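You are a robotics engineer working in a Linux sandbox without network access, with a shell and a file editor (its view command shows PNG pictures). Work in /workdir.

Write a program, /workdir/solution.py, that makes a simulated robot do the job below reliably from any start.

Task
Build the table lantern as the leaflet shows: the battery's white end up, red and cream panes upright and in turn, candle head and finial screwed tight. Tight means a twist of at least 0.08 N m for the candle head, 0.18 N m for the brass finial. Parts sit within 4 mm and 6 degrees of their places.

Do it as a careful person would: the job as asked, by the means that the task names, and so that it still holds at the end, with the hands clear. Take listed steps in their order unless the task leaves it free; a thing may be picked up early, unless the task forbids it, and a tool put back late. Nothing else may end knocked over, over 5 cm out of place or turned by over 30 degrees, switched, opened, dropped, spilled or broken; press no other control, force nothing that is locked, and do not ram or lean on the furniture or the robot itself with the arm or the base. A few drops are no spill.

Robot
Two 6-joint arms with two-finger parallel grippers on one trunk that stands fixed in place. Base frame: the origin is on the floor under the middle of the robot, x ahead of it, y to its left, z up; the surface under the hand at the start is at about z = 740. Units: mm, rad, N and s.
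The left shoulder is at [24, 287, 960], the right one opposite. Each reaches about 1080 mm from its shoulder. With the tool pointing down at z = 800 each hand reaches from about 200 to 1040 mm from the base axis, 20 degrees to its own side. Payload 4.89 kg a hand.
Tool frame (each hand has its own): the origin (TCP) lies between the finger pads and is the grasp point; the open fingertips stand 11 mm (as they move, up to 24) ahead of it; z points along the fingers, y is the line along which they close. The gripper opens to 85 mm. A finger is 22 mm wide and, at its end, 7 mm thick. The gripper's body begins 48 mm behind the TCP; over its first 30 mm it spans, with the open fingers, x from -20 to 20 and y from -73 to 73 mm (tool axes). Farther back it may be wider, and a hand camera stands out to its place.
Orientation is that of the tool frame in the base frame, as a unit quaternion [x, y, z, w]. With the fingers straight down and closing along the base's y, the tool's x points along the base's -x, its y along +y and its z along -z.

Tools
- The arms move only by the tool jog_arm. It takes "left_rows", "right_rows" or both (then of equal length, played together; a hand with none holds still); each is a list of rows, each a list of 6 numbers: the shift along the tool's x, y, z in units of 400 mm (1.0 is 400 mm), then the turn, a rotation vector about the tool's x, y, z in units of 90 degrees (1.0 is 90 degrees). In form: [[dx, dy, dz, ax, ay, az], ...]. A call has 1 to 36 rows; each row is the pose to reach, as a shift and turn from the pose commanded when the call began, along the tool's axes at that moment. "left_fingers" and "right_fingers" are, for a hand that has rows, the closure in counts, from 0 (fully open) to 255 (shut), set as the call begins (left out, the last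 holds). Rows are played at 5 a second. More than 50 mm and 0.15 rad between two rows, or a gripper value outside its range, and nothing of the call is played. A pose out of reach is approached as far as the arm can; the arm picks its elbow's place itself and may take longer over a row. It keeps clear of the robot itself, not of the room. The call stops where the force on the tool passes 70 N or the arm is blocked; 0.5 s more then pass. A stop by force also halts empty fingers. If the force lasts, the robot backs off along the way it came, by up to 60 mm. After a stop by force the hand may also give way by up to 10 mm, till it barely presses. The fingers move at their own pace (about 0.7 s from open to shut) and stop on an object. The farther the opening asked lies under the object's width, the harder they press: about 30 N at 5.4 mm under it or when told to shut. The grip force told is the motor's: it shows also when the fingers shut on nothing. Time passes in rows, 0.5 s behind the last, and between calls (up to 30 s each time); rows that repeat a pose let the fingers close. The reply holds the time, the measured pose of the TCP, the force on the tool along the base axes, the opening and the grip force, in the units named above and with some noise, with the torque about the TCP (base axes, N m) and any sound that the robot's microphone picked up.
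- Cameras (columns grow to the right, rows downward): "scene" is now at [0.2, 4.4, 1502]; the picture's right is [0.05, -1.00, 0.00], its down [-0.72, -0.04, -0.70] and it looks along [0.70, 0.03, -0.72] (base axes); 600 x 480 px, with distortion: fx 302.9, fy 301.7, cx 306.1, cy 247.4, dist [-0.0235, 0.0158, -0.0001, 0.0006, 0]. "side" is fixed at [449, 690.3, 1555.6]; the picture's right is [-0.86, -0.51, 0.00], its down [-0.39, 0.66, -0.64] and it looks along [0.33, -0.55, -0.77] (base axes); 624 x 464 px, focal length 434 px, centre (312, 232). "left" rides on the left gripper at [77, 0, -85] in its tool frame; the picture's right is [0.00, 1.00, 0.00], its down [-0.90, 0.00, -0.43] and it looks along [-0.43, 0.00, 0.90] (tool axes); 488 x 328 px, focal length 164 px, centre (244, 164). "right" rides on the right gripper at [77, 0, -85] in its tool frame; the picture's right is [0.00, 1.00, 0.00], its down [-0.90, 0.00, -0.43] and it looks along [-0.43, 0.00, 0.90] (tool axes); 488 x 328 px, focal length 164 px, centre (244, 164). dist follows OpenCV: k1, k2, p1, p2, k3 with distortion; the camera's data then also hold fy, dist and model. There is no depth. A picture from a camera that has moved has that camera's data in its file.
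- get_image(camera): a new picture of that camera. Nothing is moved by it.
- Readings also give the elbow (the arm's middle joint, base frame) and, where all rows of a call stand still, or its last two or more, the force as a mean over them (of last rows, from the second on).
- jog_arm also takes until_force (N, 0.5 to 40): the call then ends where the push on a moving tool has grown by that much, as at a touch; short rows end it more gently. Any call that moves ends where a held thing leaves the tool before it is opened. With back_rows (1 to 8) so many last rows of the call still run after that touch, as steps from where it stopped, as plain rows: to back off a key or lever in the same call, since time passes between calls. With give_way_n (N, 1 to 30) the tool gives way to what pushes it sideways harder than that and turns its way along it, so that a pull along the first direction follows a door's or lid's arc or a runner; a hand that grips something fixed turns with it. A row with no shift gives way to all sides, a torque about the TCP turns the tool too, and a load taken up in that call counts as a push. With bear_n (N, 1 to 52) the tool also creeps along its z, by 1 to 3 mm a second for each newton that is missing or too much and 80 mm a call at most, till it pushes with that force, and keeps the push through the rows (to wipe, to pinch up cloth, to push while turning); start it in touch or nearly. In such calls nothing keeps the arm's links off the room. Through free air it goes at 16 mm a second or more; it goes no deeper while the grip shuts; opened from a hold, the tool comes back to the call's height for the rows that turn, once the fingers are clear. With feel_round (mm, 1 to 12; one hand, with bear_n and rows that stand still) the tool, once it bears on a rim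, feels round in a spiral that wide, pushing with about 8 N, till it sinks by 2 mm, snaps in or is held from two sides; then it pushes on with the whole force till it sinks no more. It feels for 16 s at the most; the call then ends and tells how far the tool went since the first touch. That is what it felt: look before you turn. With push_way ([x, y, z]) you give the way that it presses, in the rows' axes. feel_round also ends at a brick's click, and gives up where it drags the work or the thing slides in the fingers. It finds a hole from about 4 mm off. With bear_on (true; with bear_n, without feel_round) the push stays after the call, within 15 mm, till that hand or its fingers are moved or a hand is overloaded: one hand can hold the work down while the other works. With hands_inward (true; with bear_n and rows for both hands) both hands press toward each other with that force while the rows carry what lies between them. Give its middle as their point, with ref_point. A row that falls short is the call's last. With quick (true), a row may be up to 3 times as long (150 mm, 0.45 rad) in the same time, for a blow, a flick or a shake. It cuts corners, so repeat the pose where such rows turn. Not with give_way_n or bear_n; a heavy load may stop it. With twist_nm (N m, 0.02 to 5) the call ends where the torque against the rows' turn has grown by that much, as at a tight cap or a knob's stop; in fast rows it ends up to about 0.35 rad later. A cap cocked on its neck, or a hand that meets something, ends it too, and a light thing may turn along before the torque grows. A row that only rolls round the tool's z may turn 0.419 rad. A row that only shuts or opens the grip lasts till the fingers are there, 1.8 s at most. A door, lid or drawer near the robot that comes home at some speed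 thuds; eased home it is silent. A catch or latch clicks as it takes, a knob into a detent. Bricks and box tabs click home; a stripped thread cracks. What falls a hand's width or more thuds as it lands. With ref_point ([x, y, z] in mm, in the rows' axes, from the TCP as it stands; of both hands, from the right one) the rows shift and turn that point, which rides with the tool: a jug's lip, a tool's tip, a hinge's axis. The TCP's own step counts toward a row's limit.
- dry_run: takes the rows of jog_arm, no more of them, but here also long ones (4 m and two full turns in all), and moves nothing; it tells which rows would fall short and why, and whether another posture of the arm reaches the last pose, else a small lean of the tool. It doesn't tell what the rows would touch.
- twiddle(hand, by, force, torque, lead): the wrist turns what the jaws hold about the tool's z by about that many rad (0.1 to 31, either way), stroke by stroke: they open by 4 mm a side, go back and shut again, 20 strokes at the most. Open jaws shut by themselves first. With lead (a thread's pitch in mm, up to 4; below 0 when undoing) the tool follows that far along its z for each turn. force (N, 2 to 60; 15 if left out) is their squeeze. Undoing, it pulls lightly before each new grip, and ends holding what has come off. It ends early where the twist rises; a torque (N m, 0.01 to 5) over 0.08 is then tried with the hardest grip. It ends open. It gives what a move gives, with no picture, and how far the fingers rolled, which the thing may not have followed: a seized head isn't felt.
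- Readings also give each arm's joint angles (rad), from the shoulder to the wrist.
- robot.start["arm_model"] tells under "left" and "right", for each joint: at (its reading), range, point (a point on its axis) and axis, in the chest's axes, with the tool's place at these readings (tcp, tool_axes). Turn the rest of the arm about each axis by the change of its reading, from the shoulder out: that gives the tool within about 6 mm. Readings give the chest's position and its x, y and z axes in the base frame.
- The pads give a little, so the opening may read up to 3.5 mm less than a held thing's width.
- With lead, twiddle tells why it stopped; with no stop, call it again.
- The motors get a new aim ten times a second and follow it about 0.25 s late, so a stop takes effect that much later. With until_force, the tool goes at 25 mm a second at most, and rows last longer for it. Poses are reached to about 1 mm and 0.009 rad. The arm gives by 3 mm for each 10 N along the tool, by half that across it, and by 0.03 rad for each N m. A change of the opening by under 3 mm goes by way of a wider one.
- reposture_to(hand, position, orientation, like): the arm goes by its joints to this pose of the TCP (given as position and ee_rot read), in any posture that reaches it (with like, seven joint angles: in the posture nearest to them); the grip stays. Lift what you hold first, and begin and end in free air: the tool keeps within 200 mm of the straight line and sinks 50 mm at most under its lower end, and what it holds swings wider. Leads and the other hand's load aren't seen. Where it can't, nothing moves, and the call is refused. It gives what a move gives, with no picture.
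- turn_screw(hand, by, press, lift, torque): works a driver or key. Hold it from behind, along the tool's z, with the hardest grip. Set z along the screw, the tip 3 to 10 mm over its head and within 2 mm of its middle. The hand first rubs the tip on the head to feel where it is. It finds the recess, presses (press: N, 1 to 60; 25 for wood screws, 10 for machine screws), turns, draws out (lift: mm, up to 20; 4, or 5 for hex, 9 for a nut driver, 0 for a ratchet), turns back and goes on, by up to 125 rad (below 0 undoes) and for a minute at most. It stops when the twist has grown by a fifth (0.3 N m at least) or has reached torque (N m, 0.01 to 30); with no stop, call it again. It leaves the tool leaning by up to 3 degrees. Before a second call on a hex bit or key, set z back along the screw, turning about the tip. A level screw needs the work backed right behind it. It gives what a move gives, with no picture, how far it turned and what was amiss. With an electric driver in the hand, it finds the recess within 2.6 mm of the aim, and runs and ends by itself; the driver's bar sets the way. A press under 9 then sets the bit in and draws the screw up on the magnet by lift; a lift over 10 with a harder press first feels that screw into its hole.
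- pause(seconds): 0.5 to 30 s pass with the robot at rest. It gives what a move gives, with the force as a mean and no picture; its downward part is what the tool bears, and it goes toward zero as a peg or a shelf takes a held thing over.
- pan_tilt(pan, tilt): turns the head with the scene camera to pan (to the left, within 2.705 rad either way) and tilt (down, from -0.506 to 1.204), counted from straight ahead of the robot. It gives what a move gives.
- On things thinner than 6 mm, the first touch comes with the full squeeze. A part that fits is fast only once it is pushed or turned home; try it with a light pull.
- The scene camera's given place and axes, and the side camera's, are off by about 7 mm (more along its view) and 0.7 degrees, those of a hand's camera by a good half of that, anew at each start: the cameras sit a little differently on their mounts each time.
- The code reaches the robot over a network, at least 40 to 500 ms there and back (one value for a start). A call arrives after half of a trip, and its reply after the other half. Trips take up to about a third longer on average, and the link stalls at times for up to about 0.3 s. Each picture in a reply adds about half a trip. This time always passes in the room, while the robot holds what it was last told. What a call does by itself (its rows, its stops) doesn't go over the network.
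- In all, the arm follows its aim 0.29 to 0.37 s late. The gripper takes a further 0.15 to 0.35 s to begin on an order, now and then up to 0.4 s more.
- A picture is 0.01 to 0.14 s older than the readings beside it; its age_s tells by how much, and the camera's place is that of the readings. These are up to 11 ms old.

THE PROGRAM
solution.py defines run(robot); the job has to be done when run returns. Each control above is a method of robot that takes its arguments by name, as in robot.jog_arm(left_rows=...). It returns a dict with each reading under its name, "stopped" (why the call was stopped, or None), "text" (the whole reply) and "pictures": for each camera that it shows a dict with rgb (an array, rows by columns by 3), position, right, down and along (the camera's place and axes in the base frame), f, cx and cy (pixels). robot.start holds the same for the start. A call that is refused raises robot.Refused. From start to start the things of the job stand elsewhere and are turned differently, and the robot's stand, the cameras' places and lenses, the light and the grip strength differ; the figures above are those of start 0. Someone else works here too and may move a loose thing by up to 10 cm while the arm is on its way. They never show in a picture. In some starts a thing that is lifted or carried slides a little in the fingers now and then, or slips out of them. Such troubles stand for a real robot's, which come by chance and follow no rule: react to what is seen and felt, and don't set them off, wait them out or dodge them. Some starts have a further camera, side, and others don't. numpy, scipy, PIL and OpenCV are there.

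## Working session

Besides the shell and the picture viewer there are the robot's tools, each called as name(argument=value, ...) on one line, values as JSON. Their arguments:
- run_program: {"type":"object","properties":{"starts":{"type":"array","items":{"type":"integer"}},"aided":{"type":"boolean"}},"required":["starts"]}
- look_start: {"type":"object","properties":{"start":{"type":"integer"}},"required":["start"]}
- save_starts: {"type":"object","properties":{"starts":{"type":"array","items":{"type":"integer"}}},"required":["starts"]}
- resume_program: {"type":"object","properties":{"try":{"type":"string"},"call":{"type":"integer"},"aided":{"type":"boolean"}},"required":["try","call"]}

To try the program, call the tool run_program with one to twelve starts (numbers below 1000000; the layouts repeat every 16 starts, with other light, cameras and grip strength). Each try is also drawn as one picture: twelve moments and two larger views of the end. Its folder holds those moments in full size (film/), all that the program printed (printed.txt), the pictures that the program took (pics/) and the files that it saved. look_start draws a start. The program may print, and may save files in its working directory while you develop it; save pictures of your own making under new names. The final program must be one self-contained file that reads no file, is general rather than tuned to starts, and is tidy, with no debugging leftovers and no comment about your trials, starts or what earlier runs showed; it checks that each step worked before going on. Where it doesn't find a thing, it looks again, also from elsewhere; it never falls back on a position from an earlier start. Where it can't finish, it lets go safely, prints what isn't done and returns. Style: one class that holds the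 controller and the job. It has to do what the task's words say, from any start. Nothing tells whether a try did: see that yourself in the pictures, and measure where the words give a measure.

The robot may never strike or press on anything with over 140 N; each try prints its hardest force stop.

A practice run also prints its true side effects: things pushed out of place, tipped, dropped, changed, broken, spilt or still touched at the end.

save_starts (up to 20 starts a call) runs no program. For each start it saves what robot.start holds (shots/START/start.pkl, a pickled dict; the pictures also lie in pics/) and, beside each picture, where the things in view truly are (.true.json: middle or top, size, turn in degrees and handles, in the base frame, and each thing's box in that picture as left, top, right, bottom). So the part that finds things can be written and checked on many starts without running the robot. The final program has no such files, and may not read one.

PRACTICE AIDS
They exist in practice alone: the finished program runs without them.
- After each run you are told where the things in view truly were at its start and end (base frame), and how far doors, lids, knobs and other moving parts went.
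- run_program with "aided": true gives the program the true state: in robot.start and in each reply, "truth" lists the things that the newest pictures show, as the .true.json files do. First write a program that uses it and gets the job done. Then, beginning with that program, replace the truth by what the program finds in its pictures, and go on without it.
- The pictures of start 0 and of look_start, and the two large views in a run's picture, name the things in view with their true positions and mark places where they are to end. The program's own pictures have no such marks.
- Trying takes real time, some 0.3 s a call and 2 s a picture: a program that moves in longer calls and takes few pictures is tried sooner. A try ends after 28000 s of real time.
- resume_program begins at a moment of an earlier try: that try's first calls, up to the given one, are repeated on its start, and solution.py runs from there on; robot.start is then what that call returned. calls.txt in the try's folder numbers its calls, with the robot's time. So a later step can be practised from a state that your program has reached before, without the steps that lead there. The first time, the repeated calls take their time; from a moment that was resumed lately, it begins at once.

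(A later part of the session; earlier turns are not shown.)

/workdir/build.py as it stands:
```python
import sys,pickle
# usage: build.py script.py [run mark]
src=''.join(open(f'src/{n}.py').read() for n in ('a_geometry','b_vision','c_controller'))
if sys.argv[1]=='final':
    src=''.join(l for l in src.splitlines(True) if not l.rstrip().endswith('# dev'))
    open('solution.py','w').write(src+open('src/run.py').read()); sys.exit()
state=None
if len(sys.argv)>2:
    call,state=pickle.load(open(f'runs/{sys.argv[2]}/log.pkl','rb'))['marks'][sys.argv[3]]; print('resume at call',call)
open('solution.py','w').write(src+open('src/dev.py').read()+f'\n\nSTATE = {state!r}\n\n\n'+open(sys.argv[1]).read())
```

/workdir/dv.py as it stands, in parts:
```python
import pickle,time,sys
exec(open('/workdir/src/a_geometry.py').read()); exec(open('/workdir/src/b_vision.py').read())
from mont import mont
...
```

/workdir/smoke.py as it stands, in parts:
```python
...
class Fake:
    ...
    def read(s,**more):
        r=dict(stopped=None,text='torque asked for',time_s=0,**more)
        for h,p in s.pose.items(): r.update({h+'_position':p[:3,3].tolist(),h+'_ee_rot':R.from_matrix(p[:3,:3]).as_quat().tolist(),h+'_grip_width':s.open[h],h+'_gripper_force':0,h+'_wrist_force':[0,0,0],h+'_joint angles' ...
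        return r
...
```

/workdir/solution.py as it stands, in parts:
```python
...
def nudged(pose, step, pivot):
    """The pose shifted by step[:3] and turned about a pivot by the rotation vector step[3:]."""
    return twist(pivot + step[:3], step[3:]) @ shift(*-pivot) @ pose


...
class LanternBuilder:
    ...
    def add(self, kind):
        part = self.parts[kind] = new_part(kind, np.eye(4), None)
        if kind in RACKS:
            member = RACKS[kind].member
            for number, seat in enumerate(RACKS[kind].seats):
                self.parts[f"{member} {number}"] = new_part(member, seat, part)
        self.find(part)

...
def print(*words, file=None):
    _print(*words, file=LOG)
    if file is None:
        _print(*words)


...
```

```bash
cd /workdir && python3 build.py final && awk 'length>110' solution.py | wc -l; grep -n -E "# dev|self\.note|self\.mark|traceback|pickle|open\(|truth" solution.py; wc -l solution.py; python3 -m pyflakes solution.py 2>&1 | head; sed -n 1,460p solution.py
```

```text
0
2074 solution.py
python3.13: No module named pyflakes
"""Builds the table lantern in the leaflet's order, by sight and by touch.

Every part has a small 3D model. Parts are found by their colours, measured by fitting the model's
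edges to the hand cameras' pictures, and measured again in the fingers before they are set in.
Lengths are in mm, angles in degrees, and poses are 4x4 matrices in the robot's base frame.
"""
import functools
import itertools
from types import SimpleNamespace as Record

import cv2
import numpy as np
from scipy import ndimage
from scipy.spatial import ConvexHull
from scipy.spatial.transform import Rotation

TABLE = 740.0
TABLE_SIZE = np.array([690.0, 1277.0])
HANDS = ("left", "right")
UP = np.array([0.0, 0.0, 1.0])


# ---------------------------------------------------------------- poses

def shift(x=0.0, y=0.0, z=0.0):
    pose = np.eye(4)
    pose[:3, 3] = x, y, z
    return pose


def twist(offset, rotvec):
    pose = shift(*offset)
    pose[:3, :3] = Rotation.from_rotvec(rotvec).as_matrix()
    return pose


def turn(axis, degrees):
    return twist((0, 0, 0), np.eye(3)["xyz".index(axis)] * np.radians(degrees))


def upright(x, y, z, yaw=0.0):
    return shift(x, y, z) @ turn("z", yaw)


def inverse(pose):
    return np.linalg.inv(pose)


def carry(pose, points):
    return np.asarray(points, float) @ pose[:3, :3].T + pose[:3, 3]


def rotvec_of(pose):
    return Rotation.from_matrix(pose[:3, :3]).as_rotvec()


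def yaw_of(pose):
    return np.degrees(np.arctan2(-pose[0, 1], pose[1, 1]))


def lean_of(pose):
    return np.degrees(np.arccos(np.clip(pose[2, 2], -1, 1)))


def standing(pose):
    return lean_of(pose) < 25


def wrap(degrees, period=360.0):
    return (degrees + period / 2) % period - period / 2


def unit(vectors):
    return vectors / np.maximum(np.linalg.norm(vectors, axis=-1, keepdims=True), 1e-9)


def ramp(values, low, high):
    return np.clip((values - low) / (high - low), 0, 1)


def nudged(pose, step, pivot):
    """The pose shifted by step[:3] and turned about a pivot by the rotation vector step[3:]."""
    return twist(pivot + step[:3], step[3:]) @ shift(*-pivot) @ pose


def downward(yaw=0.0, tilt=0.0):
    """Tool axes with the fingers down, tilted away from the side that the camera is on."""
    return turn("z", yaw) @ turn("y", 180 - tilt)


# ---------------------------------------------------------------- models

def ring(sides, radius, z):
    angles = np.arange(sides) * 2 * np.pi / sides
    return np.c_[radius * np.cos(angles), radius * np.sin(angles), np.full(sides, float(z))]


def lathe(sides, *profile):
    """The rings of a convex solid round the z axis, from (radius, z) pairs."""
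    return np.array([ring(sides, radius, z) for radius, z in profile])


def prism(outline, *heights):
    return np.array([[(x, y, z) for x, y in outline] for z in heights], float)


def box(length, width, bottom, top):
    x, y = length / 2, width / 2
    return prism([(x, y), (-x, y), (-x, -y), (x, -y)], bottom, top)


def mirrored(half):
    """An outline from its half on the side of positive y."""
    return list(half) + [(x, -y) for x, y in reversed(half) if y > 0]


def planes_of(points):
    return np.unique(ConvexHull(np.reshape(points, (-1, 3))).equations.round(4), axis=0)


def surface_points(solid, step):
    """Points all over a convex body's surface."""
    corners = solid.reshape(-1, 3)
    points = []
    for a, b, c in corners[ConvexHull(corners).simplices]:
        count = int(max(np.linalg.norm(b - a), np.linalg.norm(c - a), np.linalg.norm(c - b)) / step) + 1
        points += [a + (b - a) * i / count + (c - a) * j / count
                   for i in range(count + 1) for j in range(count + 1 - i)]
    points = np.array(points)
    return points[np.unique((points / step * 1.5).round(), axis=0, return_index=True)[1]]


def edges_of(rings):
    """The edges of a solid as (start, end, normal of one face, normal of the other)."""
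    along = np.roll(rings, -1, axis=1)
    faces = unit(np.cross(along[:-1] - rings[:-1], rings[1:] - rings[:-1]))
    caps = np.broadcast_to(unit(np.cross(rings[0], along[0]).sum(axis=0)), rings[:1].shape)
    stack = np.concatenate([-caps, faces, caps])
    rims = np.stack([rings, along, stack[:-1], stack[1:]], axis=2)
    rails = np.stack([rings[:-1], rings[1:], faces, np.roll(faces, 1, axis=1)], axis=2)
    return np.concatenate([rims.reshape(-1, 4, 3), rails.reshape(-1, 4, 3)])


def outline_edges(loop):
    up = np.broadcast_to(UP, loop.shape)
    return np.stack([loop, np.roll(loop, -1, axis=0), up, up], axis=1)


def model(bodies=(), marks=(), fill=(), hollow=(), steps=(6, 6), period=0, colours=()):
    """A part's model.

    bodies are convex and show their edges, fill is convex and shows none, hollow bodies give
    edges alone, and marks are outlines on top faces. Level and upright edges are sampled at the
    two steps. The part looks the same after a turn by period (0: after any turn). Each entry of
    colours names a material, points that show it, and a weight (below 0: they don't show it).
    """
    samples = []
    edges = [edges_of(body) for body in [*bodies, *hollow]] + [outline_edges(m) for m in marks]
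    for start, end, one, other in np.concatenate(edges):
        count = max(1, int(np.linalg.norm(end - start) / steps[int(start[2] != end[2])]))
        samples += [(start + (end - start) * (k + 0.5) / count, unit(end - start), one, other)
                    for k in range(count)]
    points, tangents, one, other = np.array(samples).transpose(1, 0, 2)
    solids = [solid.reshape(-1, 3) for solid in [*bodies, *fill]]
    corners = np.concatenate(solids)
    return Record(points=points, tangents=tangents, one=one, other=other, period=period,
                  colours=list(colours), solids=solids, planes=[planes_of(s) for s in solids],
                  skin=np.concatenate([surface_points(solid, 12) for solid in solids]),
                  height=corners[:, 2].max(), radius=np.hypot(*corners[:, :2].T).max())


def carried_planes(shape, pose):
    back = inverse(pose)
    return [planes @ back for planes in shape.planes]


def middle_of(shape, pose):
    return carry(pose, (0, 0, shape.height / 2))


def flipped(shape, pose):
    """The pose with the part's two ends swapped."""
    return pose @ shift(z=shape.height) @ turn("x", 180)


def resting(shape, pose):
    """The pose, tipped and lowered so that the part rests on the table on a face that can bear it."""
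    corners, centre = np.concatenate(shape.solids), shape.skin.mean(axis=0)
    faces = planes_of(corners)
    feet = centre - faces[:, :3] * (faces[:, :3] @ centre + faces[:, 3])[:, None]
    normals = faces[distances(feet, [faces])[0] < 0.05, :3] @ pose[:3, :3].T
    tip = np.cross(normals[normals[:, 2].argmin()], -UP)
    pose = nudged(pose, np.r_[0, 0, 0, unit(tip) * np.arcsin(np.linalg.norm(tip))], middle_of(shape, pose))
    return shift(z=TABLE - carry(pose, corners)[:, 2].min()) @ pose


def lying(shape, pose):
    """The pose of the part when it is laid on its side."""
    across = unit(np.cross(UP, pose[:3, 2])) if abs(pose[2, 2]) < 0.9 else pose[:3, 0]
    step = np.r_[0, 0, 0, across * np.radians(90 - lean_of(pose))]
    return resting(shape, nudged(pose, step, middle_of(shape, pose)))


def assembly(frame, members):
    """One model of a frame and the parts in it, which are given as (model, pose in the frame)."""
    members = [(frame, np.eye(4)), *members]
    whole = Record(**vars(frame))
    for field in ("points", "skin"):
        setattr(whole, field, np.concatenate([carry(pose, getattr(shape, field))
                                              for shape, pose in members]))
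    for field in ("tangents", "one", "other"):
        setattr(whole, field, np.concatenate([getattr(shape, field) @ pose[:3, :3].T
                                              for shape, pose in members]))
    whole.planes = [planes for shape, pose in members for planes in carried_planes(shape, pose)]
    top = max((index for index, (shape, _) in enumerate(members) if shape.radius > 50), default=0)
    whole.colours = [(colour, carry(pose, probes), weight / (len(members) - 1 if index > top else 1))
                     for index, (shape, pose) in enumerate(members) if index >= top
                     for colour, probes, weight in shape.colours]
    whole.height = whole.skin[:, 2].max()
    return whole


def disc(radii, z, sides=6):
    return np.concatenate([ring(sides, radius, z) for radius in radii])


def post_model(side=14.45, thick=12.7, lip=3.6, slot=5.0, depth=5.8, height=142.2, **facts):
    """A post is the corner of a hexagonal wall, with a groove for a pane at either end."""
    apex, along, inward = np.array([9.1, 0]), np.array([-0.5, 0.866]), np.array([-0.866, -0.5])
    end, outer, floor, back, inner, heel = (
        tuple(apex + along * (side - deep) + inward * across) for deep, across in
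        ((0, 0), (0, lip), (depth, lip), (depth, lip + slot), (0, lip + slot), (0, thick)))
    wing = [tuple(apex), end, outer, floor]
    pieces = [wing, [(x, -y) for x, y in wing], mirrored([tuple(apex), floor, back]),
              mirrored([back, inner, heel])]
    outline = mirrored([tuple(apex), end, outer, floor, back, inner, heel])
    return model(fill=[prism(piece, 0, height) for piece in pieces],
                 hollow=[prism(outline, 0, height)], period=360, **facts)


SOCKET = prism(mirrored([(81.0, 0), (73.3, 13.9), (60.6, 6.7)]), 24)[0]
POST_RACK = [upright(x, y, 6, 180) for x in (-27, 27) for y in (-70, 0, 70)]
PANE_RACK = [upright(0, y, 6) for y in (87.5, 52.5, 17.5, -17.5, -52.5, -87.5)]
POST_SEATS = [turn("z", 60 * k) @ shift(70.4, 0, 10) for k in range(6)]
PANE_SEATS = [turn("z", 30 + 60 * k) @ shift(63, 0, 26) @ turn("z", 90) for k in range(6)]
FLAME = lathe(8, (2, 40), (4.6, 49), (0.5, 64))
LEAFLET_LEAN = turn("y", 28)

MODELS = {
    "base": model(
        [lathe(6, (95, 2.7), (95, 24)), lathe(24, (12.5, 30), (12.5, 64.7))],
        [carry(turn("z", 60 * k), SOCKET) for k in range(6)] + [ring(16, 7.9, 64.7)],
        [lathe(16, (21.5, 24), (21.5, 28), (19, 30)), lathe(6, (80, 0), (80, 3))], period=60,
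        colours=[("wood", disc((45, 86), 24), 1), ("brass", disc((16,), 30), 0.6),
                 ("wood", carry(turn("z", 30), disc((100,), 12)), -0.6)]),
    "crown": model(
        [lathe(6, (92, 0), (92, 18)), lathe(6, (13.5, 18), (13.5, 61))],
        fill=[lathe(8, (3.5, 61), (3.5, 78))], period=60,
        colours=[("wood", disc((18, 45, 65, 84), 18), 1), ("brass", disc((16,), 30), -1),
                 ("wood", carry(turn("z", 30), disc((98,), 10)), -0.6)]),
    "roof": model(
        [lathe(6, (102, 3.5), (102, 6)), lathe(6, (26.4, 33), (26.4, 46))], [ring(6, 14.6, 46)],
        [lathe(6, (90, 0), (99, 6), (60, 15)), lathe(6, (60, 15), (26, 33))], period=60,
        colours=[("green", carry(turn("z", 15), disc((50, 80), 12, 12)), 1),
                 ("green", carry(turn("z", 30), disc((104,), 0)), -0.6)]),
    "battery": model(
        [lathe(16, (7, 0), (7, 34)), lathe(16, (7, 34), (7, 48))], steps=(3, 4),
        colours=[("blue", np.array([(0, 0, 8), (0, 0, 16), (0, 0, 24)]), 1),
                 ("blue", disc((28,), 16), -1)]),
    "candle head": model(
        [lathe(24, (17, 0), (17, 40))], fill=[FLAME],
        colours=[("white", disc((11,), 40), 1), ("white", disc((34,), 30, 10), -1),
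                 ("paper", disc((34,), 30, 10), -1)]),
    "chimney": model(
        [lathe(24, (26.5, 0), (26.5, 99.5))], [ring(24, 23, 99.5)],
        colours=[("frost", np.concatenate([disc((14,), z) for z in (15, 50, 85)]), 1),
                 ("frost", disc((70,), 50, 10), -1)]),
    "finial": model(
        [lathe(24, (18, 0), (18, 3), (13, 7)), lathe(24, (13, 7), (13, 20), (5, 26))],
        fill=[lathe(8, (5, 26), (6.5, 29), (1, 35))],
        colours=[("brass", disc((0, 9), 12), 1), ("brass", disc((34,), 8, 10), -1),
                 ("wood", disc((34,), 8, 10), -1), ("pine", disc((34,), 8, 10), -0.5)]),
    "post": post_model(steps=(1.8, 12),
                       colours=[("wood", np.array([(0, 0, z) for z in range(35, 140, 20)]), 1)]),
    "pane": model(
        [box(60, 4, 0, 125)], steps=(1.3, 8), period=180,
        colours=[("yellow", np.array([(x, 0, 124) for x in (-20, 0, 20)]), 1),
                 ("red", np.array([(x, 0, z) for x in (-20, 20) for z in (40, 100)]), 0.5)]),
    "post rack": model(
        [box(98.5, 200.4, 0, 30.5)], [carry(seat, ring(16, 14.7, 24.5)) for seat in POST_RACK],
        steps=(8, 12), period=180,
        colours=[("pine", box(80, 70, 30, 30)[0], 0.5), ("pine", box(86, 186, 30, 30)[0], 0.5)]),
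    "pane rack": model(
        [box(79.6, 214.2, 0, 28.4)], [carry(seat, box(63, 5.6, 22.4, 22.4)[0]) for seat in PANE_RACK],
        steps=(8, 12), period=180,
        colours=[("pine", np.array([(x, y, 26) for x in (-35, 35)
                                    for y in range(-100, 101, 40)]), 1),
                 ("pine", box(60, 250, 10, 10)[0], -0.5)]),
    "block": model(
        [box(52.5, 52.5, 0, 25)], period=90,
        colours=[("pine", box(34, 34, 25, 25)[0], 1), ("pine", disc((55,), 10, 10), -1)]),
    "leaflet": model(
        [carry(LEAFLET_LEAN, box(2, 420, 0, 300))], steps=(15, 15), period=360,
        colours=[("paper", carry(LEAFLET_LEAN, [(0, y, z) for y in range(-200, 201, 50)
                                                for z in (12, 95, 185, 285)]), 1),
                 ("paper", np.array([(-22, y, 0) for y in range(-200, 201, 50)]), -0.6),
                 ("paper", carry(LEAFLET_LEAN, [(0, y, z) for y in (-232, 232)
                                                for z in (10, 40, 70)]), -0.5)]),
}


def rod(materials, radius, bottom, top):
    """Points inside a round piece, which show one of the materials, and points round it."""
    heights = np.linspace(bottom + 3, top - 3, 5)
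    outside = [ring(5, radius + 9, z) for z in heights[::2]]
    outside += [ring(4, radius / 2, z) for z in (bottom - 8, top + 8)]
    return [(materials, np.concatenate([ring(3, radius / 2, z) for z in heights]), 1),
            (materials, np.concatenate(outside), -1)]


def sheet(xs, zs):
    return np.array([(x, 0, z) for x in xs for z in zs], float)


# How the parts that can topple look from any side, as (materials, points, weight).
LOOKS = {
    "battery": rod(("blue",), 7, 0, 34) + [(("white", "paper", "frost"), disc((3,), 42, 3), 0.3)],
    "candle head": rod(("white", "paper"), 17, 0, 40) + [(("amber",), sheet([0], (46, 50, 54)), 0.7)],
    "chimney": rod(("frost", "paper", "white"), 26.5, 0, 99.5),
    "finial": rod(("brass",), 14, 0, 30),
    "post": rod(("wood",), 9, 0, 142),
    "red pane": [(("painted",), sheet((-25, 0, 25), (4, 27, 50, 75, 98, 121)), 1),
                 (("painted",), sheet((-37, 37), (10, 45, 80, 115)), -0.6),
                 (("painted",), sheet((-20, 0, 20), (-7, 132)), -0.4)],
    "cream pane": [(("leaf", "green"), sheet((-6, 6), (62, 74, 86, 98)), 0.6),
                   (("trim",), sheet((-26, -9, 9, 26), (2.5, 122.5)), 0.6),
                   (("leaf",), sheet((-26, 26), (20, 50, 80, 105)), -0.3),
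                   (("trim",), sheet((-40, 40), (2.5, 122.5)), -0.2)],
}
# Models of loose parts, whose edges count alike whichever way they run.
LOOSE_MODELS = {
    **MODELS,
    "candle head": model([lathe(24, (17, 0), (17, 40)), FLAME], steps=(5, 3)),
    "post": post_model(steps=(4, 6)),
    "pane": model([prism(box(60, 4, 0, 0)[0, :, :2], 0, 5.5, 119.5, 125)], steps=(4, 3), period=180),
}


# ---------------------------------------------------------------- arms and hands

SHOULDERS = {"left": np.array([60.0, 420.0, 960.0]), "right": np.array([60.0, -420.0, 960.0])}
PARKED = {"left": shift(430, 540, 1120) @ downward(), "right": shift(430, -540, 1120) @ downward()}
CAMERA_MOUNT = shift(76.6, 0, -84.7) @ turn("y", -25.51) @ turn("z", 90)


def fingertips(opening):
    """How far the fingertips stand ahead of the tool's origin."""
    return np.sqrt(57.15 ** 2 - (opening / 2 - 5.6) ** 2) - 32.6


def hand_solids(opening):
    """Convex bodies that cover the gripper, in the tool's frame."""
    inner, tip = opening / 2, fingertips(opening)
    knuckle = -70 - 25 * (opening / 85) ** 2
    finger = [(11.5, [(inner, tip), (inner + 7, tip), (inner + 13, tip - 7), (inner + 13, tip - 38),
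                      (inner, tip - 38)]),
              (14, [(inner, tip - 37), (inner + 14, tip - 37), (inner + 33, tip - 46),
                    (70, knuckle), (30, -95), (inner, tip - 50)]),
              (19.5, [(inner + 1, tip - 46), (inner + 12, tip - 42), (22, -90), (6, -85)])]
    solids = [np.array([(x, side * y, z) for x in (-half, half) for y, z in outline])
              for half, outline in finger for side in (-1, 1)]
    return solids + [box(40, 76, -100, -48), lathe(12, (39, -280), (39, -95)),
                     carry(shift(-45), box(26, 38, -124, -80)),
                     carry(shift(68), box(62, 32, -122, -80))]


def hidden(points, eye, planes, grow):
    """Which points a convex body, grown by a margin, hides from the eye."""
    start = points @ planes[:, :3].T + planes[:, 3] - grow
    rate = (eye - points) @ planes[:, :3].T
    crossing = -start / np.where(np.abs(rate) < 1e-9, 1e-9, rate)
    enters = np.where(rate < 0, crossing, 0).max(axis=1)
    leaves = np.where(rate >= 0, crossing, 1).min(axis=1)
    return np.maximum(enters, 0) < np.minimum(leaves, 1)


@functools.lru_cache(maxsize=None)
def hand_skin(opening):
    """Points on the gripper, and the room that each of them stands for."""
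    solids = hand_solids(opening)
    steps = [4] * 2 + [7] * 5 + [14] * (len(solids) - 7)
    skins = [surface_points(solid, step) for solid, step in zip(solids, steps)]
    return np.concatenate(skins), np.repeat(np.array(steps) / 2 - 2, [len(skin) for skin in skins])


def posture(hand, pose):
    """For a pose of the tool: the arm's spare reach and the wrist's roll, bend and joints."""
    side = 1 if hand == "left" else -1
    wrist = carry(pose, (0, 0, -242)) - SHOULDERS[hand]
    heading = np.arctan2(wrist[1], wrist[0]) + side * np.arcsin(min(134 / np.hypot(*wrist[:2]), 1))
    across = np.array([-np.sin(heading), np.cos(heading), 0.0])
    link = unit(np.cross(pose[:3, 2], across))
    joints = np.array([wrist, wrist - 100 * link, wrist - 100 * link + side * 134 * across])
    return Record(spare=797 - np.linalg.norm(joints[2]), heading=np.degrees(heading),
                  roll=np.degrees(np.arctan2(-link @ pose[:3, 1], -link @ pose[:3, 0])),
                  bend=np.degrees(np.arcsin(np.clip(side * across @ pose[:3, 2], -1, 1))),
                  joints=joints + SHOULDERS[hand])


def attainable(hand, pose):
    """Whether the arm reaches the pose with its wrist neither rolled nor bent too far."""
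    stance = posture(hand, pose)
    return stance.spare >= 0 and abs(stance.roll) < 168 and stance.bend < 51


def within_reach(hand, pose):
    """The pose, drawn in toward the shoulder as far as the arm needs."""
    inward = unit((SHOULDERS[hand] - pose[:3, 3]) * (1, 1, 0))
    for _ in range(3):
        pose = shift(*inward * max(0.0, 2 - posture(hand, pose).spare)) @ pose
    return pose


def straight_way(hand, start, goal, step):
    """Poses from start to goal, eased at both ends, turning the way that the wrist allows."""
    first, last = posture(hand, start), posture(hand, goal)
    spin = wrap(yaw_of(goal) - yaw_of(start))
    spin += 360 * round((last.roll + last.heading - first.roll - first.heading - spin) / 360)
    rest = rotvec_of(inverse(turn("z", spin) @ start) @ goal)
    offset = goal[:3, 3] - start[:3, 3]
    rows = max(np.linalg.norm(offset) / step, (np.radians(abs(spin)) + np.linalg.norm(rest)) / 0.14)
    count = int(rows) + (3 if rows > 1 else 1)
    paces = np.minimum(np.minimum(np.arange(count), np.arange(count)[::-1]) + 1, 3)
    paces = paces if count > 4 else np.ones(count)
    return [nudged(start, np.r_[offset * t, 0, 0, np.radians(spin) * t], start[:3, 3])
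            @ twist((0, 0, 0), rest * t) for t in np.cumsum(paces) / paces.sum()]


def distances(points, solids):
    """How far at least each point (columns) is outside each convex solid (rows)."""
    if not solids:
        return np.full((1, len(points)), np.inf)
    planes = np.concatenate(solids)
    firsts = np.cumsum([0] + [len(solid) for solid in solids[:-1]])
    return np.maximum.reduceat(planes[:, :3] @ points.T + planes[:, 3:], firsts)


def clearance(points, room, solids):
    """The least distance from points, less the room round each, to convex solids."""
    if not solids:
        return np.inf
    room, some = np.broadcast_to(room, len(points)), np.r_[0:len(points):len(points) // 200 + 1, -3:0]
    rough = (distances(points[some], solids) - room[some]).min(axis=1)
    near = [solid for solid, gap in zip(solids, rough) if gap < rough.min() + 25]
    return (distances(points, near) - room).min()


def buried(shape, pose, solids):
    """The share of a part's surface that would be well inside the solids at this pose."""
    return np.mean(distances(carry(pose, shape.skin), solids).min(axis=0) < -3)
```

```bash
cd /workdir && sed -n 460,885p solution.py
```

```text
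    return np.mean(distances(carry(pose, shape.skin), solids).min(axis=0) < -3)


# ---------------------------------------------------------------- pictures

def make_view(picture, lens, opening):
    """A hand camera's picture. Its lens record holds the corrections that calibration finds."""
    axes = np.array([picture["right"], picture["down"], picture["along"]], float).T
    told = twist(picture["position"], Rotation.from_matrix(axes).as_rotvec())
    rgb = cv2.GaussianBlur(np.asarray(picture["rgb"], np.float32), (0, 0), 0.6)
    return Record(rgb=rgb, told=told, tool=told @ inverse(CAMERA_MOUNT), lens=lens, f=picture["f"],
                  centre=np.array([picture["cx"], picture["cy"]]) - 0.5, maps=None,
                  gripper=[planes_of(solid) for solid in hand_solids(opening)[:7]])


def camera_of(view):
    return view.told @ twist(view.lens.error[:3], view.lens.error[3:6])


def project(view, points):
    local = carry(inverse(camera_of(view)), points)
    focal = view.f * (1 + view.lens.error[6])
    return focal * local[..., :2] / np.maximum(local[..., 2:], 1.0) + view.centre


def in_picture(view, pixels, border=3):
    size = np.array(view.rgb.shape[1::-1])
    return ((pixels > border) & (pixels < size - 1 - border)).all(axis=-1)


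def behind_gripper(view, points, grow):
    to_tool = inverse(view.tool)
    local, eye = carry(to_tool, points), carry(to_tool, camera_of(view)[:3, 3])
    return np.any([hidden(local, eye, planes, grow) for planes in view.gripper], axis=0)


def colour_maps(view):
    """How much each pixel looks like each material, judged against the table's own colour."""
    if view.maps is not None:
        return view.maps
    rows, columns = np.mgrid[:view.rgb.shape[0]:2, :view.rgb.shape[1]:2]
    rays = np.dstack([(columns - view.centre[0]) / view.f, (rows - view.centre[1]) / view.f,
                      np.ones(rows.shape)])
    covered = behind_gripper(view, carry(camera_of(view), 400 * rays.reshape(-1, 3)), 4)
    covered = cv2.resize(covered.reshape(rows.shape).astype(np.uint8), view.rgb.shape[1::-1])
    if view.lens.white is None:
        grid = np.array(list(itertools.product(range(600, 950, 10), range(-300, 600, 10), [TABLE])))
        pixels = project(view, grid)
        column, row = pixels[in_picture(view, pixels)].astype(int).T
        seen = view.rgb[row, column][covered[row, column] == 0]
        view.lens.white = np.median(seen[seen[:, 1] > 0.85 * np.median(seen[:, 1])], axis=0)
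    red, light, blue = np.log((view.rgb + 6) / (view.lens.white + 6)).transpose(2, 0, 1)
    warm, sunny = red - light, light - blue
    table = (ramp(np.abs(warm), 0.1, 0.06) * ramp(np.abs(sunny - 0.05), 0.16, 0.11)
             * ramp(light, -0.8, -0.6) * (1 - covered))
    contrast = light - cv2.blur(light * table, (71, 71)) / (cv2.blur(table, (71, 71)) + 1e-3)
    plain = ramp(np.abs(warm), 0.14, 0.07)
    wood = np.maximum(ramp(warm - sunny, 0.1, 0.28), ramp(warm, 0.38, 0.55) * ramp(sunny, 0.8, 0.6))
    view.maps = {
        "wood": wood * ramp(warm, 0.02, 0.1),
        "red": ramp(warm, 0.6, 1.0),
        "green": ramp(-warm, 0.15, 0.35) * ramp(sunny, -0.4, -0.25),
        "blue": ramp(-warm - sunny, 0.2, 0.55) * ramp(-sunny, 0.1, 0.22) * ramp(-warm, 0.04, 0.12),
        "brass": ramp(sunny - warm, 0.2, 0.5) * ramp(warm, -0.1, 0),
        "amber": ramp(warm, 0.12, 0.25) * ramp(sunny, 0.3, 0.55),
        "yellow": ramp(sunny, 0.15, 0.35) * ramp(light, -0.7, -0.35),
        "pine": ramp(warm, 0.07, 0.15) * ramp(sunny, 0.04, 0.14) * (1 - wood),
        "white": ramp(contrast, 0.06, 0.22) * plain * ramp(np.abs(sunny + 0.02), 0.2, 0.1),
        "frost": ramp(-contrast, 0.04, 0.16) * plain * ramp(np.abs(sunny + 0.1), 0.16, 0.08)
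        * ramp(light, -1.0, -0.8),
        "paper": ramp(-sunny, 0.06, 0.12) * plain * ramp(light, -0.5, -0.25),
        "leaf": ndimage.grey_dilation(ramp(ndimage.black_tophat(light, 7), 0.12, 0.3)
                                      * ramp(-warm, -0.01, 0.03) * ramp(sunny, 0.08, 0.18), 5),
        "trim": ndimage.grey_dilation(ramp(ndimage.white_tophat(sunny, 7), 0.06, 0.18)
                                      * ramp(warm, -0.02, 0.02) * ramp(light, -0.9, -0.6), 3),
        "table": table,
        "open": 1.0 - covered}
    view.maps["painted"] = ndimage.grey_closing(np.maximum(view.maps["red"], view.maps["yellow"]), 7)
    view.maps = {name: values.astype(np.float32) for name, values in view.maps.items()}
    return view.maps


def sample(picture, pixels):
    return cv2.remap(picture, pixels.astype(np.float32), None, cv2.INTER_LINEAR)


def without(view, parts):
    """The view with what these parts cover ruled out."""
    maps = dict(colour_maps(view))
    maps["open"] = maps["open"].copy()
    for corners in [carry(part.pose, solid) for part in parts for solid in MODELS[part.kind].solids]:
        depth = carry(inverse(camera_of(view)), corners)[:, 2:] - 20
        ahead = depth[:, 0] > 0
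        if ahead.any():
            share = depth[ahead, None] / (depth[ahead, None] - depth[~ahead])
            cuts = corners[ahead, None] * (1 - share) + corners[~ahead] * share
            pixels = project(view, np.r_[corners[ahead], cuts.reshape(-1, 3)])
            cv2.fillConvexPoly(maps["open"], cv2.convexHull(pixels.round().astype(np.int32)), 0.0)
    return Record(**{**vars(view), "maps": maps})


def colour_score(shape, places, axes, views):
    """How well the colours in the views agree with a part at each of these places."""
    score = 0.0
    for colour, probes, weight in shape.colours:
        points = places[:, None] + probes @ axes[:3, :3].T
        total = count = 0.0
        for view in views:
            maps, pixels = colour_maps(view), project(view, points)
            seen = sample(maps["open"], pixels)
            total += (seen * sample(maps[colour], pixels)).sum(axis=1)
            count += seen.sum(axis=1)
        score += weight * total / np.maximum(count, min(1.5, 0.5 * len(views)) * len(probes))
    return score / sum(weight for _, _, weight in shape.colours if weight > 0)


def colour_candidates(shape, heading, views, allowed, count):
    """The best places on the table for a part turned about so, by colour, as (score, pose)."""
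    step = float(np.clip(shape.radius / 8, 4, 14))
    xs, ys = np.arange(440, 1200, step), np.arange(-620, 860, step)
    places = np.stack(np.meshgrid(xs, ys, [TABLE]), axis=-1).reshape(-1, 3)
    places = places[allowed(places)]
    if not len(places):
        return []
    yaws = heading + (np.zeros(1) if not shape.period else np.arange(-30, 30, 7.5)
                      if shape.period == 60 else np.arange(-36, 37, 6))
    scores = np.array([np.concatenate([colour_score(shape, chunk, turn("z", yaw), views) for chunk
                                       in np.array_split(places, len(places) // 8000 + 1)])
                       for yaw in yaws])
    best, found = scores.max(axis=0), []
    for _ in range(count):
        index = best.argmax()
        place, yaw, score = places[index], yaws[scores[:, index].argmax()], best[index]
        nearby = place + np.mgrid[-3:4, -3:4, :1].reshape(3, -1).T * step / 3
        for angle in yaw + np.arange(-4.5, 5, 1.5) if shape.period else [0]:
            finer = colour_score(shape, nearby, turn("z", angle), views)
            if finer.max() > score:
                place, yaw, score = nearby[finer.argmax()], angle, finer.max()
        found.append((score, upright(*place, yaw)))
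        best = np.where(np.linalg.norm(places - place, axis=1) < shape.radius + 25, -9, best)
    return found


def evidence(points, views, materials):
    """How surely the views that can see these points show one of the materials there."""
    total, count = 0.0, 0
    for view in views:
        maps, pixels = colour_maps(view), project(view, points)
        seen = sample(maps["open"], pixels) > 0.5
        shown = sample(np.max([maps[material] for material in materials], axis=0), pixels)
        total, count = total + seen * shown, count + seen
    return np.where(count > 1, (total / np.maximum(count, 1)) ** 2, 0.3 * np.where(count, total, 0.7))


def looks_score(looks, poses, views):
    """How well the colours in the views agree with a part in each of these poses."""
    return sum(weight * evidence(probes @ poses[:, :3, :3].transpose(0, 2, 1) + poses[:, None, :3, 3],
                                 views, materials).mean(axis=1) for materials, probes, weight in looks)


def toppled_candidates(shape, looks, views, solids, low, high):
    """The poses, however the part may lie, that agree best with the colours between two corners."""
    random, (materials, inside, _) = np.random.default_rng(0), looks[0]
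    seeds = np.dstack([random.uniform(low, high, (900, 900, 2)),
                       TABLE + 220 * random.random((900, 900)) ** 2.5])
    seeds = seeds[evidence(seeds, views, materials) > random.uniform(0.35, 0.7, (900, 900))]
    if not len(seeds):
        return []

    def merit(poses):
        lowest = (poses[:, 2, :3] @ np.concatenate(shape.solids).T).min(axis=1) + poses[:, 2, 3] - TABLE
        return looks_score(looks, poses, views) - ramp(-lowest, 4, 12) - 0.1 * ramp(lowest, 3, 10)

    size = 24000
    angles = np.c_[random.uniform(0, 360, size), random.choice([0, 90, 90, 180], size), np.zeros(size)]
    poses = np.tile(np.eye(4), (size, 1, 1))
    poses[:, :3, :3] = Rotation.from_euler("ZXZ", angles, degrees=True).as_matrix()
    poses[::3, :3, :3] = Rotation.random(size // 3, 0).as_matrix()
    anchors = inside[random.integers(len(inside), size=size), :, None]
    poses[:, :3, 3] = seeds[random.integers(len(seeds), size=size)] - (poses[:, :3, :3] @ anchors)[..., 0]
    poses, centre = poses[np.argsort(-merit(poses))[:200]], shift(z=shape.height / 2)
    for reach in (6, 4, 3, 2, 1.5, 1):
        steps = np.tile(np.eye(4), (len(poses) * 16, 1, 1))
        noise = random.normal(size=(len(steps), 6)) * reach * (np.arange(len(steps)) % 16 > 0)[:, None]
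        steps[:, :3, 3] = noise[:, :3]
        steps[:, :3, :3] = Rotation.from_rotvec(noise[:, 3:] * 1.5 / shape.height).as_matrix()
        tries = np.repeat(poses, 16, axis=0) @ centre @ steps @ inverse(centre)
        poses = tries[merit(tries).reshape(-1, 16).argmax(axis=1) + 16 * np.arange(len(poses))]
    scores = merit(poses) - [buried(shape, pose, solids) > 0.35 for pose in poses]
    middles, found = (poses @ centre)[:, :3, 3], []
    while len(found) < 3 and scores.max() > 0.12:
        best = scores.argmax()
        found.append(poses[best])
        scores[(np.linalg.norm(middles - middles[best], axis=1) < shape.height / 2)
               & (np.abs(poses[:, :3, 2] @ poses[best, :3, 2]) > 0.8)] = 0
    return found


def picture_is_upright(pose, views):
    """Whether a pane in this pose has its blossoms or leaves, which fill the upper half, on top."""
    face, moment = sheet(range(-20, 21, 2), range(14, 112, 2)), 0.0
    for view in views:
        pixels = project(view, carry(pose, face))[None]
        red, green, _ = sample(view.rgb, pixels)[0].T + 10
        seen = sample(colour_maps(view)["open"], pixels)[0] > 0.5
        if seen.mean() > 0.9:
            motif = np.abs(np.log(red / green) - np.median(np.log(red / green)))
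            moment += (motif * seen) @ (face[:, 2] - face[:, 2].mean())
    return moment >= 0


GRID = np.mgrid[400:1250:5, -700:950:5, TABLE:TABLE + 1].transpose(1, 2, 3, 0)[:, :, 0]


def on_grid(values, places):
    cells = np.rint((places[..., :2] - GRID[0, 0, :2]) / 5).astype(int)
    cells = np.clip(cells, 0, np.array(values.shape) - 1)
    return values[cells[..., 0], cells[..., 1]]


def away(place):
    """For each cell of the grid, its level distance from a place."""
    return np.linalg.norm(GRID[..., :2] - place[:2], axis=-1)


def table_corner(views):
    """The near right corner of the table top, from where the views show it bare."""
    seen = np.max([sample(colour_maps(view)["table"], project(view, GRID)) for view in views], axis=0)
    labels = ndimage.label(ndimage.binary_opening(seen > 0.5, np.ones((3, 3))))[0]
    middle = labels[(np.abs(GRID[..., :2] - (780, 100)) < (180, 400)).all(axis=-1)]
    bare = labels == np.bincount(middle[middle > 0]).argmax()
    near = [GRID[column.argmax(), 0, 0] for column in bare.T[np.abs(GRID[0, :, 1]) < 350] if column.any()]
    right = [GRID[0, row.argmax(), 1] for row in bare[np.abs(GRID[:, 0, 0] - 800) < 170] if row.any()]
    return np.array([np.percentile(near, 30), np.median(right)])


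def depth_inside(cells):
    """For each cell of the grid, how far it lies inside a region; below 0 outside."""
    return 5 * (ndimage.distance_transform_edt(cells) - ndimage.distance_transform_edt(~cells))


# ---------------------------------------------------------------- fitting models to edges

def visible_edges(shape, pose, view, others):
    """The model's edge samples that this view shows: points, pixels, and normals in the picture."""
    eye = camera_of(view)[:3, 3]
    own_eye = carry(inverse(pose), eye)
    one = ((own_eye - shape.points) * shape.one).sum(axis=1) > 0
    other = ((own_eye - shape.points) * shape.other).sum(axis=1) > 0
    bend = (shape.one * shape.other).sum(axis=1)
    chosen = np.flatnonzero((one != other) | (one & other & ((bend < 0.8) | (bend > 0.9999))))
    for planes in shape.planes:
        chosen = chosen[~hidden(shape.points[chosen], own_eye, planes, -0.4)]
    points = carry(pose, shape.points[chosen])
    keep = in_picture(view, project(view, points)) & ~behind_gripper(view, points, 2.5)
    for planes in others:
        keep[keep] = ~hidden(points[keep], eye, planes, 0.3)
    chosen, points = chosen[keep], points[keep]
    pixels = project(view, points)
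    along = project(view, points + shape.tangents[chosen] @ pose[:3, :3].T) - pixels
    return Record(view=view, points=points, pixels=pixels, normals=unit(along)[:, ::-1] * (-1, 1),
                  weight=np.minimum(np.linalg.norm(along, axis=1) * 1.6, 1.0)
                  * np.where((one != other)[chosen], 1.0, 0.5))


def edge_profiles(edges, reach):
    """Edge strength across each sample: offsets in pixels, raw slope, and a share from 0 to 1."""
    offsets = np.arange(-reach - 0.5, reach + 0.51, 0.25)
    across = edges.pixels[:, None] + edges.normals[:, None] * offsets[:, None]
    along = edges.normals[:, None, ::-1] * (1, -1)
    colour = np.mean([cv2.remap(edges.view.rgb, (across + k * along).astype(np.float32), None,
                                cv2.INTER_CUBIC, borderMode=cv2.BORDER_REPLICATE)
                      for k in (-1, 0, 1)], axis=0)
    slope = np.linalg.norm(colour[:, 4:] - colour[:, :-4], axis=2)
    relative = (slope / (colour[:, 2:-2].mean(axis=2) + 30)) ** 2
    return offsets[2:-2], slope, relative / (relative + 0.09 ** 2)


def edge_offsets(edges, reach):
    """Where the picture's edge lies from each sample, in pixels, and how clear it is."""
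    offsets, slope, share = edge_profiles(edges, reach + 0.5)
    peaks = (slope[:, 1:-1] >= slope[:, :-2]) & (slope[:, 1:-1] > slope[:, 2:])
    liking = peaks * slope[:, 1:-1] * np.exp(-(offsets[1:-1] / reach) ** 2)
    rows, best = np.arange(len(slope)), liking.argmax(axis=1) + 1
    before, peak, after = (slope[rows, best + k] for k in (-1, 0, 1))
    between = 0.5 * (before - after) / np.minimum(before - 2 * peak + after, -1e-6)
    return offsets[best] + 0.25 * np.clip(between, -1, 1), share[rows, best] * peaks.any(axis=1)


def edge_weights(edges, offsets, share, reach):
    return edges.weight * share / (1 + (offsets / (0.3 * reach)) ** 2) / 0.6 ** 2


def edge_jacobians(edges, pivot):
    """How the samples move across their edges with the part's pose and with the lens error."""
    view, camera = edges.view, camera_of(edges.view)
    local = carry(inverse(camera), edges.points)
    outward = ((edges.pixels - view.centre) * edges.normals).sum(axis=1, keepdims=True)
    slope = np.c_[view.f * edges.normals, -outward] / local[:, 2:]
    world = slope @ camera[:3, :3].T
    return (np.c_[world, np.cross(edges.points - pivot, world)],
            np.c_[-slope, np.cross(slope, local), outward])


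def freedom(x=0.0, y=0.0, z=0.0, roll=0.0, pitch=0.0, yaw=0.0, axes=np.eye(4)):
    """How far a pose may be off along and about some axes, as a matrix of standard steps."""
    spread = np.r_[x, y, z, np.radians([roll, pitch, yaw])]
    return np.kron(np.eye(2), axes[:3, :3]) * spread


def search_pose(shape, pose, views, spread, pivot, others, random):
    """The pose within the spread at which the model's edges meet the most edges in the views."""
    sets = [visible_edges(shape, pose, view, others) for view in views]
    sets = [edges for edges in sets if len(edges.points)]
    if not sets:
        return np.zeros(6)
    moves = np.concatenate([edge_jacobians(edges, pivot)[0] for edges in sets]) @ spread
    reach = float(np.clip(np.ceil(2.5 * np.linalg.norm(moves, axis=1).max()), 2, 30))
    share = np.concatenate([edge_profiles(edges, reach)[2] * 1.5 * edges.weight[:, None]
                            for edges in sets])
    share = (share - 0.7 * ndimage.uniform_filter1d(share, 21, axis=1)) / len(share)
    tries, rows = np.zeros((1, 6)), np.arange(len(share))
    for scale, count in ((1.1, 2500), (0.3, 800), (0.1, 400)):
        tries = np.r_[tries, tries[random.integers(len(tries), size=count)]
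                      + random.normal(size=(count, 6)) * scale * spread.any(axis=0)]
        columns = np.clip(np.rint((tries @ moves.T + reach) * 4).astype(int), 0, share.shape[1] - 1)
        scores = share[rows, columns].sum(axis=1) - 0.004 * (tries ** 2).sum(axis=1)
        tries = tries[np.argsort(-scores)[:12]]
    return spread @ tries[0]


def edges_met(edges, offsets, share):
    return (edges.weight * ramp(share, 0.1, 0.4) * ramp(np.abs(offsets), 1.3, 0.6)).sum()


def height_support(shape, pose, view, others):
    """Of the model's edges that tell its height, the share that the view shows at this pose."""
    edges = visible_edges(shape, pose, view, others)
    if not len(edges.points):
        return 0.0
    edges.weight = edges.weight * edge_jacobians(edges, pose[:3, 3])[0][:, 2] ** 2
    return edges_met(edges, *edge_offsets(edges, 1.5)) / (edges.weight.sum() + 1)


def fit_pose(shape, pose, views, spread, others=(), pivot=(0, 0, 0), search=True):
    """Fits a model to the views. Gives the pose, the share of its edges found, and its doubt."""
    random = np.random.default_rng(0)
    pivot, step = carry(pose, pivot), np.zeros(6)
    for scale in (1.0, 0.35) if search else ():
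        step += search_pose(shape, nudged(pose, step, pivot), views, spread * scale,
                            pivot + step[:3], others, random)
    amount, support, seen = np.linalg.pinv(spread) @ step, 0.0, 0
    for reach in (2.5, 2.0, 1.5, 1.5):
        step = spread @ amount
        normal, pull, found, total = np.eye(6), -amount, 0.0, 0.0
        for view in views:
            edges = visible_edges(shape, nudged(pose, step, pivot), view, others)
            if len(edges.points):
                offsets, share = edge_offsets(edges, reach)
                moves = edge_jacobians(edges, pivot + step[:3])[0] @ spread
                weights = edge_weights(edges, offsets, share, reach)
                normal += moves.T @ (moves * weights[:, None])
                pull += moves.T @ (offsets * weights)
                found += edges_met(edges, offsets, share)
                total += edges.weight.sum()
        amount = amount + np.linalg.solve(normal, pull)
        support, seen = found / max(total, 6.0), total
    return Record(pose=nudged(pose, spread @ amount, pivot), support=support, seen=seen,
                  doubt=spread @ np.linalg.solve(normal, spread.T))


def sureness(fit):
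    """A fit's support, counted for less where few edges were in sight."""
    return fit.support * fit.seen / (fit.seen + 20)


def adjust_lens(shape, pose, views, others, reach, sightings=None):
    """One step that adjusts the lens error and a part's place together; gives the new place.

    It matches the edges in the views or, with sightings, where each view showed the whole part.
    """
    lens, stiffness = views[0].lens, np.array([3, 3, 5, 0.006, 0.006, 0.006, 0.003]) ** -2.0
    normal, pull = np.diag(np.r_[stiffness, 0.01, 0.01, 100]), np.r_[-stiffness * lens.error, 0, 0, 0]
    for index, view in enumerate(views):
        edges = visible_edges(shape, pose, view, others)
        if not len(edges.points):
            continue
        if sightings:
            shown = camera_of(view) @ sightings[index] @ inverse(pose)
            pixels = project(view, carry(shown, edges.points))
            offsets, share = ((pixels - edges.pixels) * edges.normals).sum(axis=1), 0.02
        else:
            offsets, share = edge_offsets(edges, reach)
        by_pose, by_lens = edge_jacobians(edges, pose[:3, 3])
        moves, weights = np.c_[by_lens, by_pose[:, (0, 1, 5)]], edge_weights(edges, offsets, share, reach)
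        normal += moves.T @ (moves * weights[:, None])
        pull += moves.T @ (offsets * weights)
    *change, x, y, yaw = np.linalg.solve(normal, pull)
    lens.error = lens.error + change
    return nudged(pose, np.array([x, y, 0, 0, 0, yaw]), pose[:3, 3])


def calibrate(shape, views, poses, others):
    """The lens error and the place that best explain the views, each of which gave one of the poses."""
    lens, results = views[0].lens, []
    first = lens.error
    sightings = [inverse(camera_of(view)) @ pose for view, pose in zip(views, poses)]
    for rough, depth in ((True, 0), (False, 0), (True, 7), (True, -7)):
        pose, lens.error = poses[-1], first
        for reach in (40, 15, 6) if rough else ():
            pose = adjust_lens(shape, pose, views, others, reach, sightings)
        lens.error = lens.error + depth * np.eye(7)[2]
        for reach in (7, 6, 5, 4, 4, 3, 3, 2.5, 2, 2, 1.5, 1.5, 1.5):
            pose = adjust_lens(shape, pose, views, others, reach)
        supports = [fit_pose(shape, pose, [view], freedom(0.3, 0.3), others, search=False).support
                    for view in views]
        results.append(Record(error=lens.error, pose=pose, support=np.mean(supports), worst=min(supports)))
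        if min(supports) > 0.82:
            break
    lens.error = first
    return max(results, key=lambda result: result.support)


# ---------------------------------------------------------------- the job

def grip_rule(heights, width, yaws=range(0, 360, 15), tilts=(0, 15, 30), spare=24, lift=12, toppled=None):
```

```bash
cd /workdir && python3 - <<'E'
import ast,re,collections
src=open('solution.py').read()
t=ast.parse(src)
names=collections.Counter(re.findall(r'[A-Za-z_]\w*',src))
for n in ast.walk(t):
    if isinstance(n,ast.FunctionDef) and names[n.name]<2: print('unused def',n.name)
for n in t.body:
    if isinstance(n,ast.Assign):
        for g in n.targets:
            if isinstance(g,ast.Name) and names[g.id]<2: print('unused const',g.id)
    if isinstance(n,(ast.Import,ast.ImportFrom)):
        for a in n.names:
            if names[a.asname or a.name]<2: print('unused import',a.name)
# unused locals
for f in ast.walk(t):
    if isinstance(f,ast.FunctionDef):
        st=set();ld=set()
        for n in ast.walk(f):
            if isinstance(n,ast.Name):
                (st if isinstance(n.ctx,ast.Store) else ld).add(n.id)
        args={a.arg for a in f.args.args}
        u=(st|args)-ld-{'_','self'}
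        if u: print('unused local',f.name,u)
# record fields used once
for k in ['doubt','slack','first','origin','missing','looks','told']:
    print(k,names[k])
E
export OMP_NUM_THREADS=1 OPENBLAS_NUM_THREADS=1; time python3 smoke.py 035_start106 | tail -5
```

```text
unused def __init__
doubt 2
slack 4
first 15
origin 10
missing 6
looks 18
told 5
The lantern is built.
real	0m53.566s
user	0m51.591s
sys	0m1.635s
```

```bash
cd /workdir && grep -n "doubt" src/*.py && python3 - <<'E'
p='src/b_vision.py'
s=open(p).read()
s=s.replace('''Gives the pose, the share of its edges found, and its doubt."""''','''Gives the pose, the edges in sight and the share of them found."""''')
s=s.replace('''    return Record(pose=nudged(pose, spread @ amount, pivot), support=support, seen=seen,
                  doubt=spread @ np.linalg.solve(normal, spread.T))''','''    return Record(pose=nudged(pose, spread @ amount, pivot), support=support, seen=seen)''')
open(p,'w').write(s)
E
grep -n "doubt" src/*.py; python3 build.py final && awk 'length>110' solution.py | wc -l; export OMP_NUM_THREADS=1 OPENBLAS_NUM_THREADS=1; python3 smoke.py 035_start106 | tail -5; cp -r src src_v10; cp solution.py final_v10.py
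```

```text
src/b_vision.py:345:    """Fits a model to the views. Gives the pose, the share of its edges found, and its doubt."""
src/b_vision.py:368:                  doubt=spread @ np.linalg.solve(normal, spread.T))
0
The lantern is built.
```

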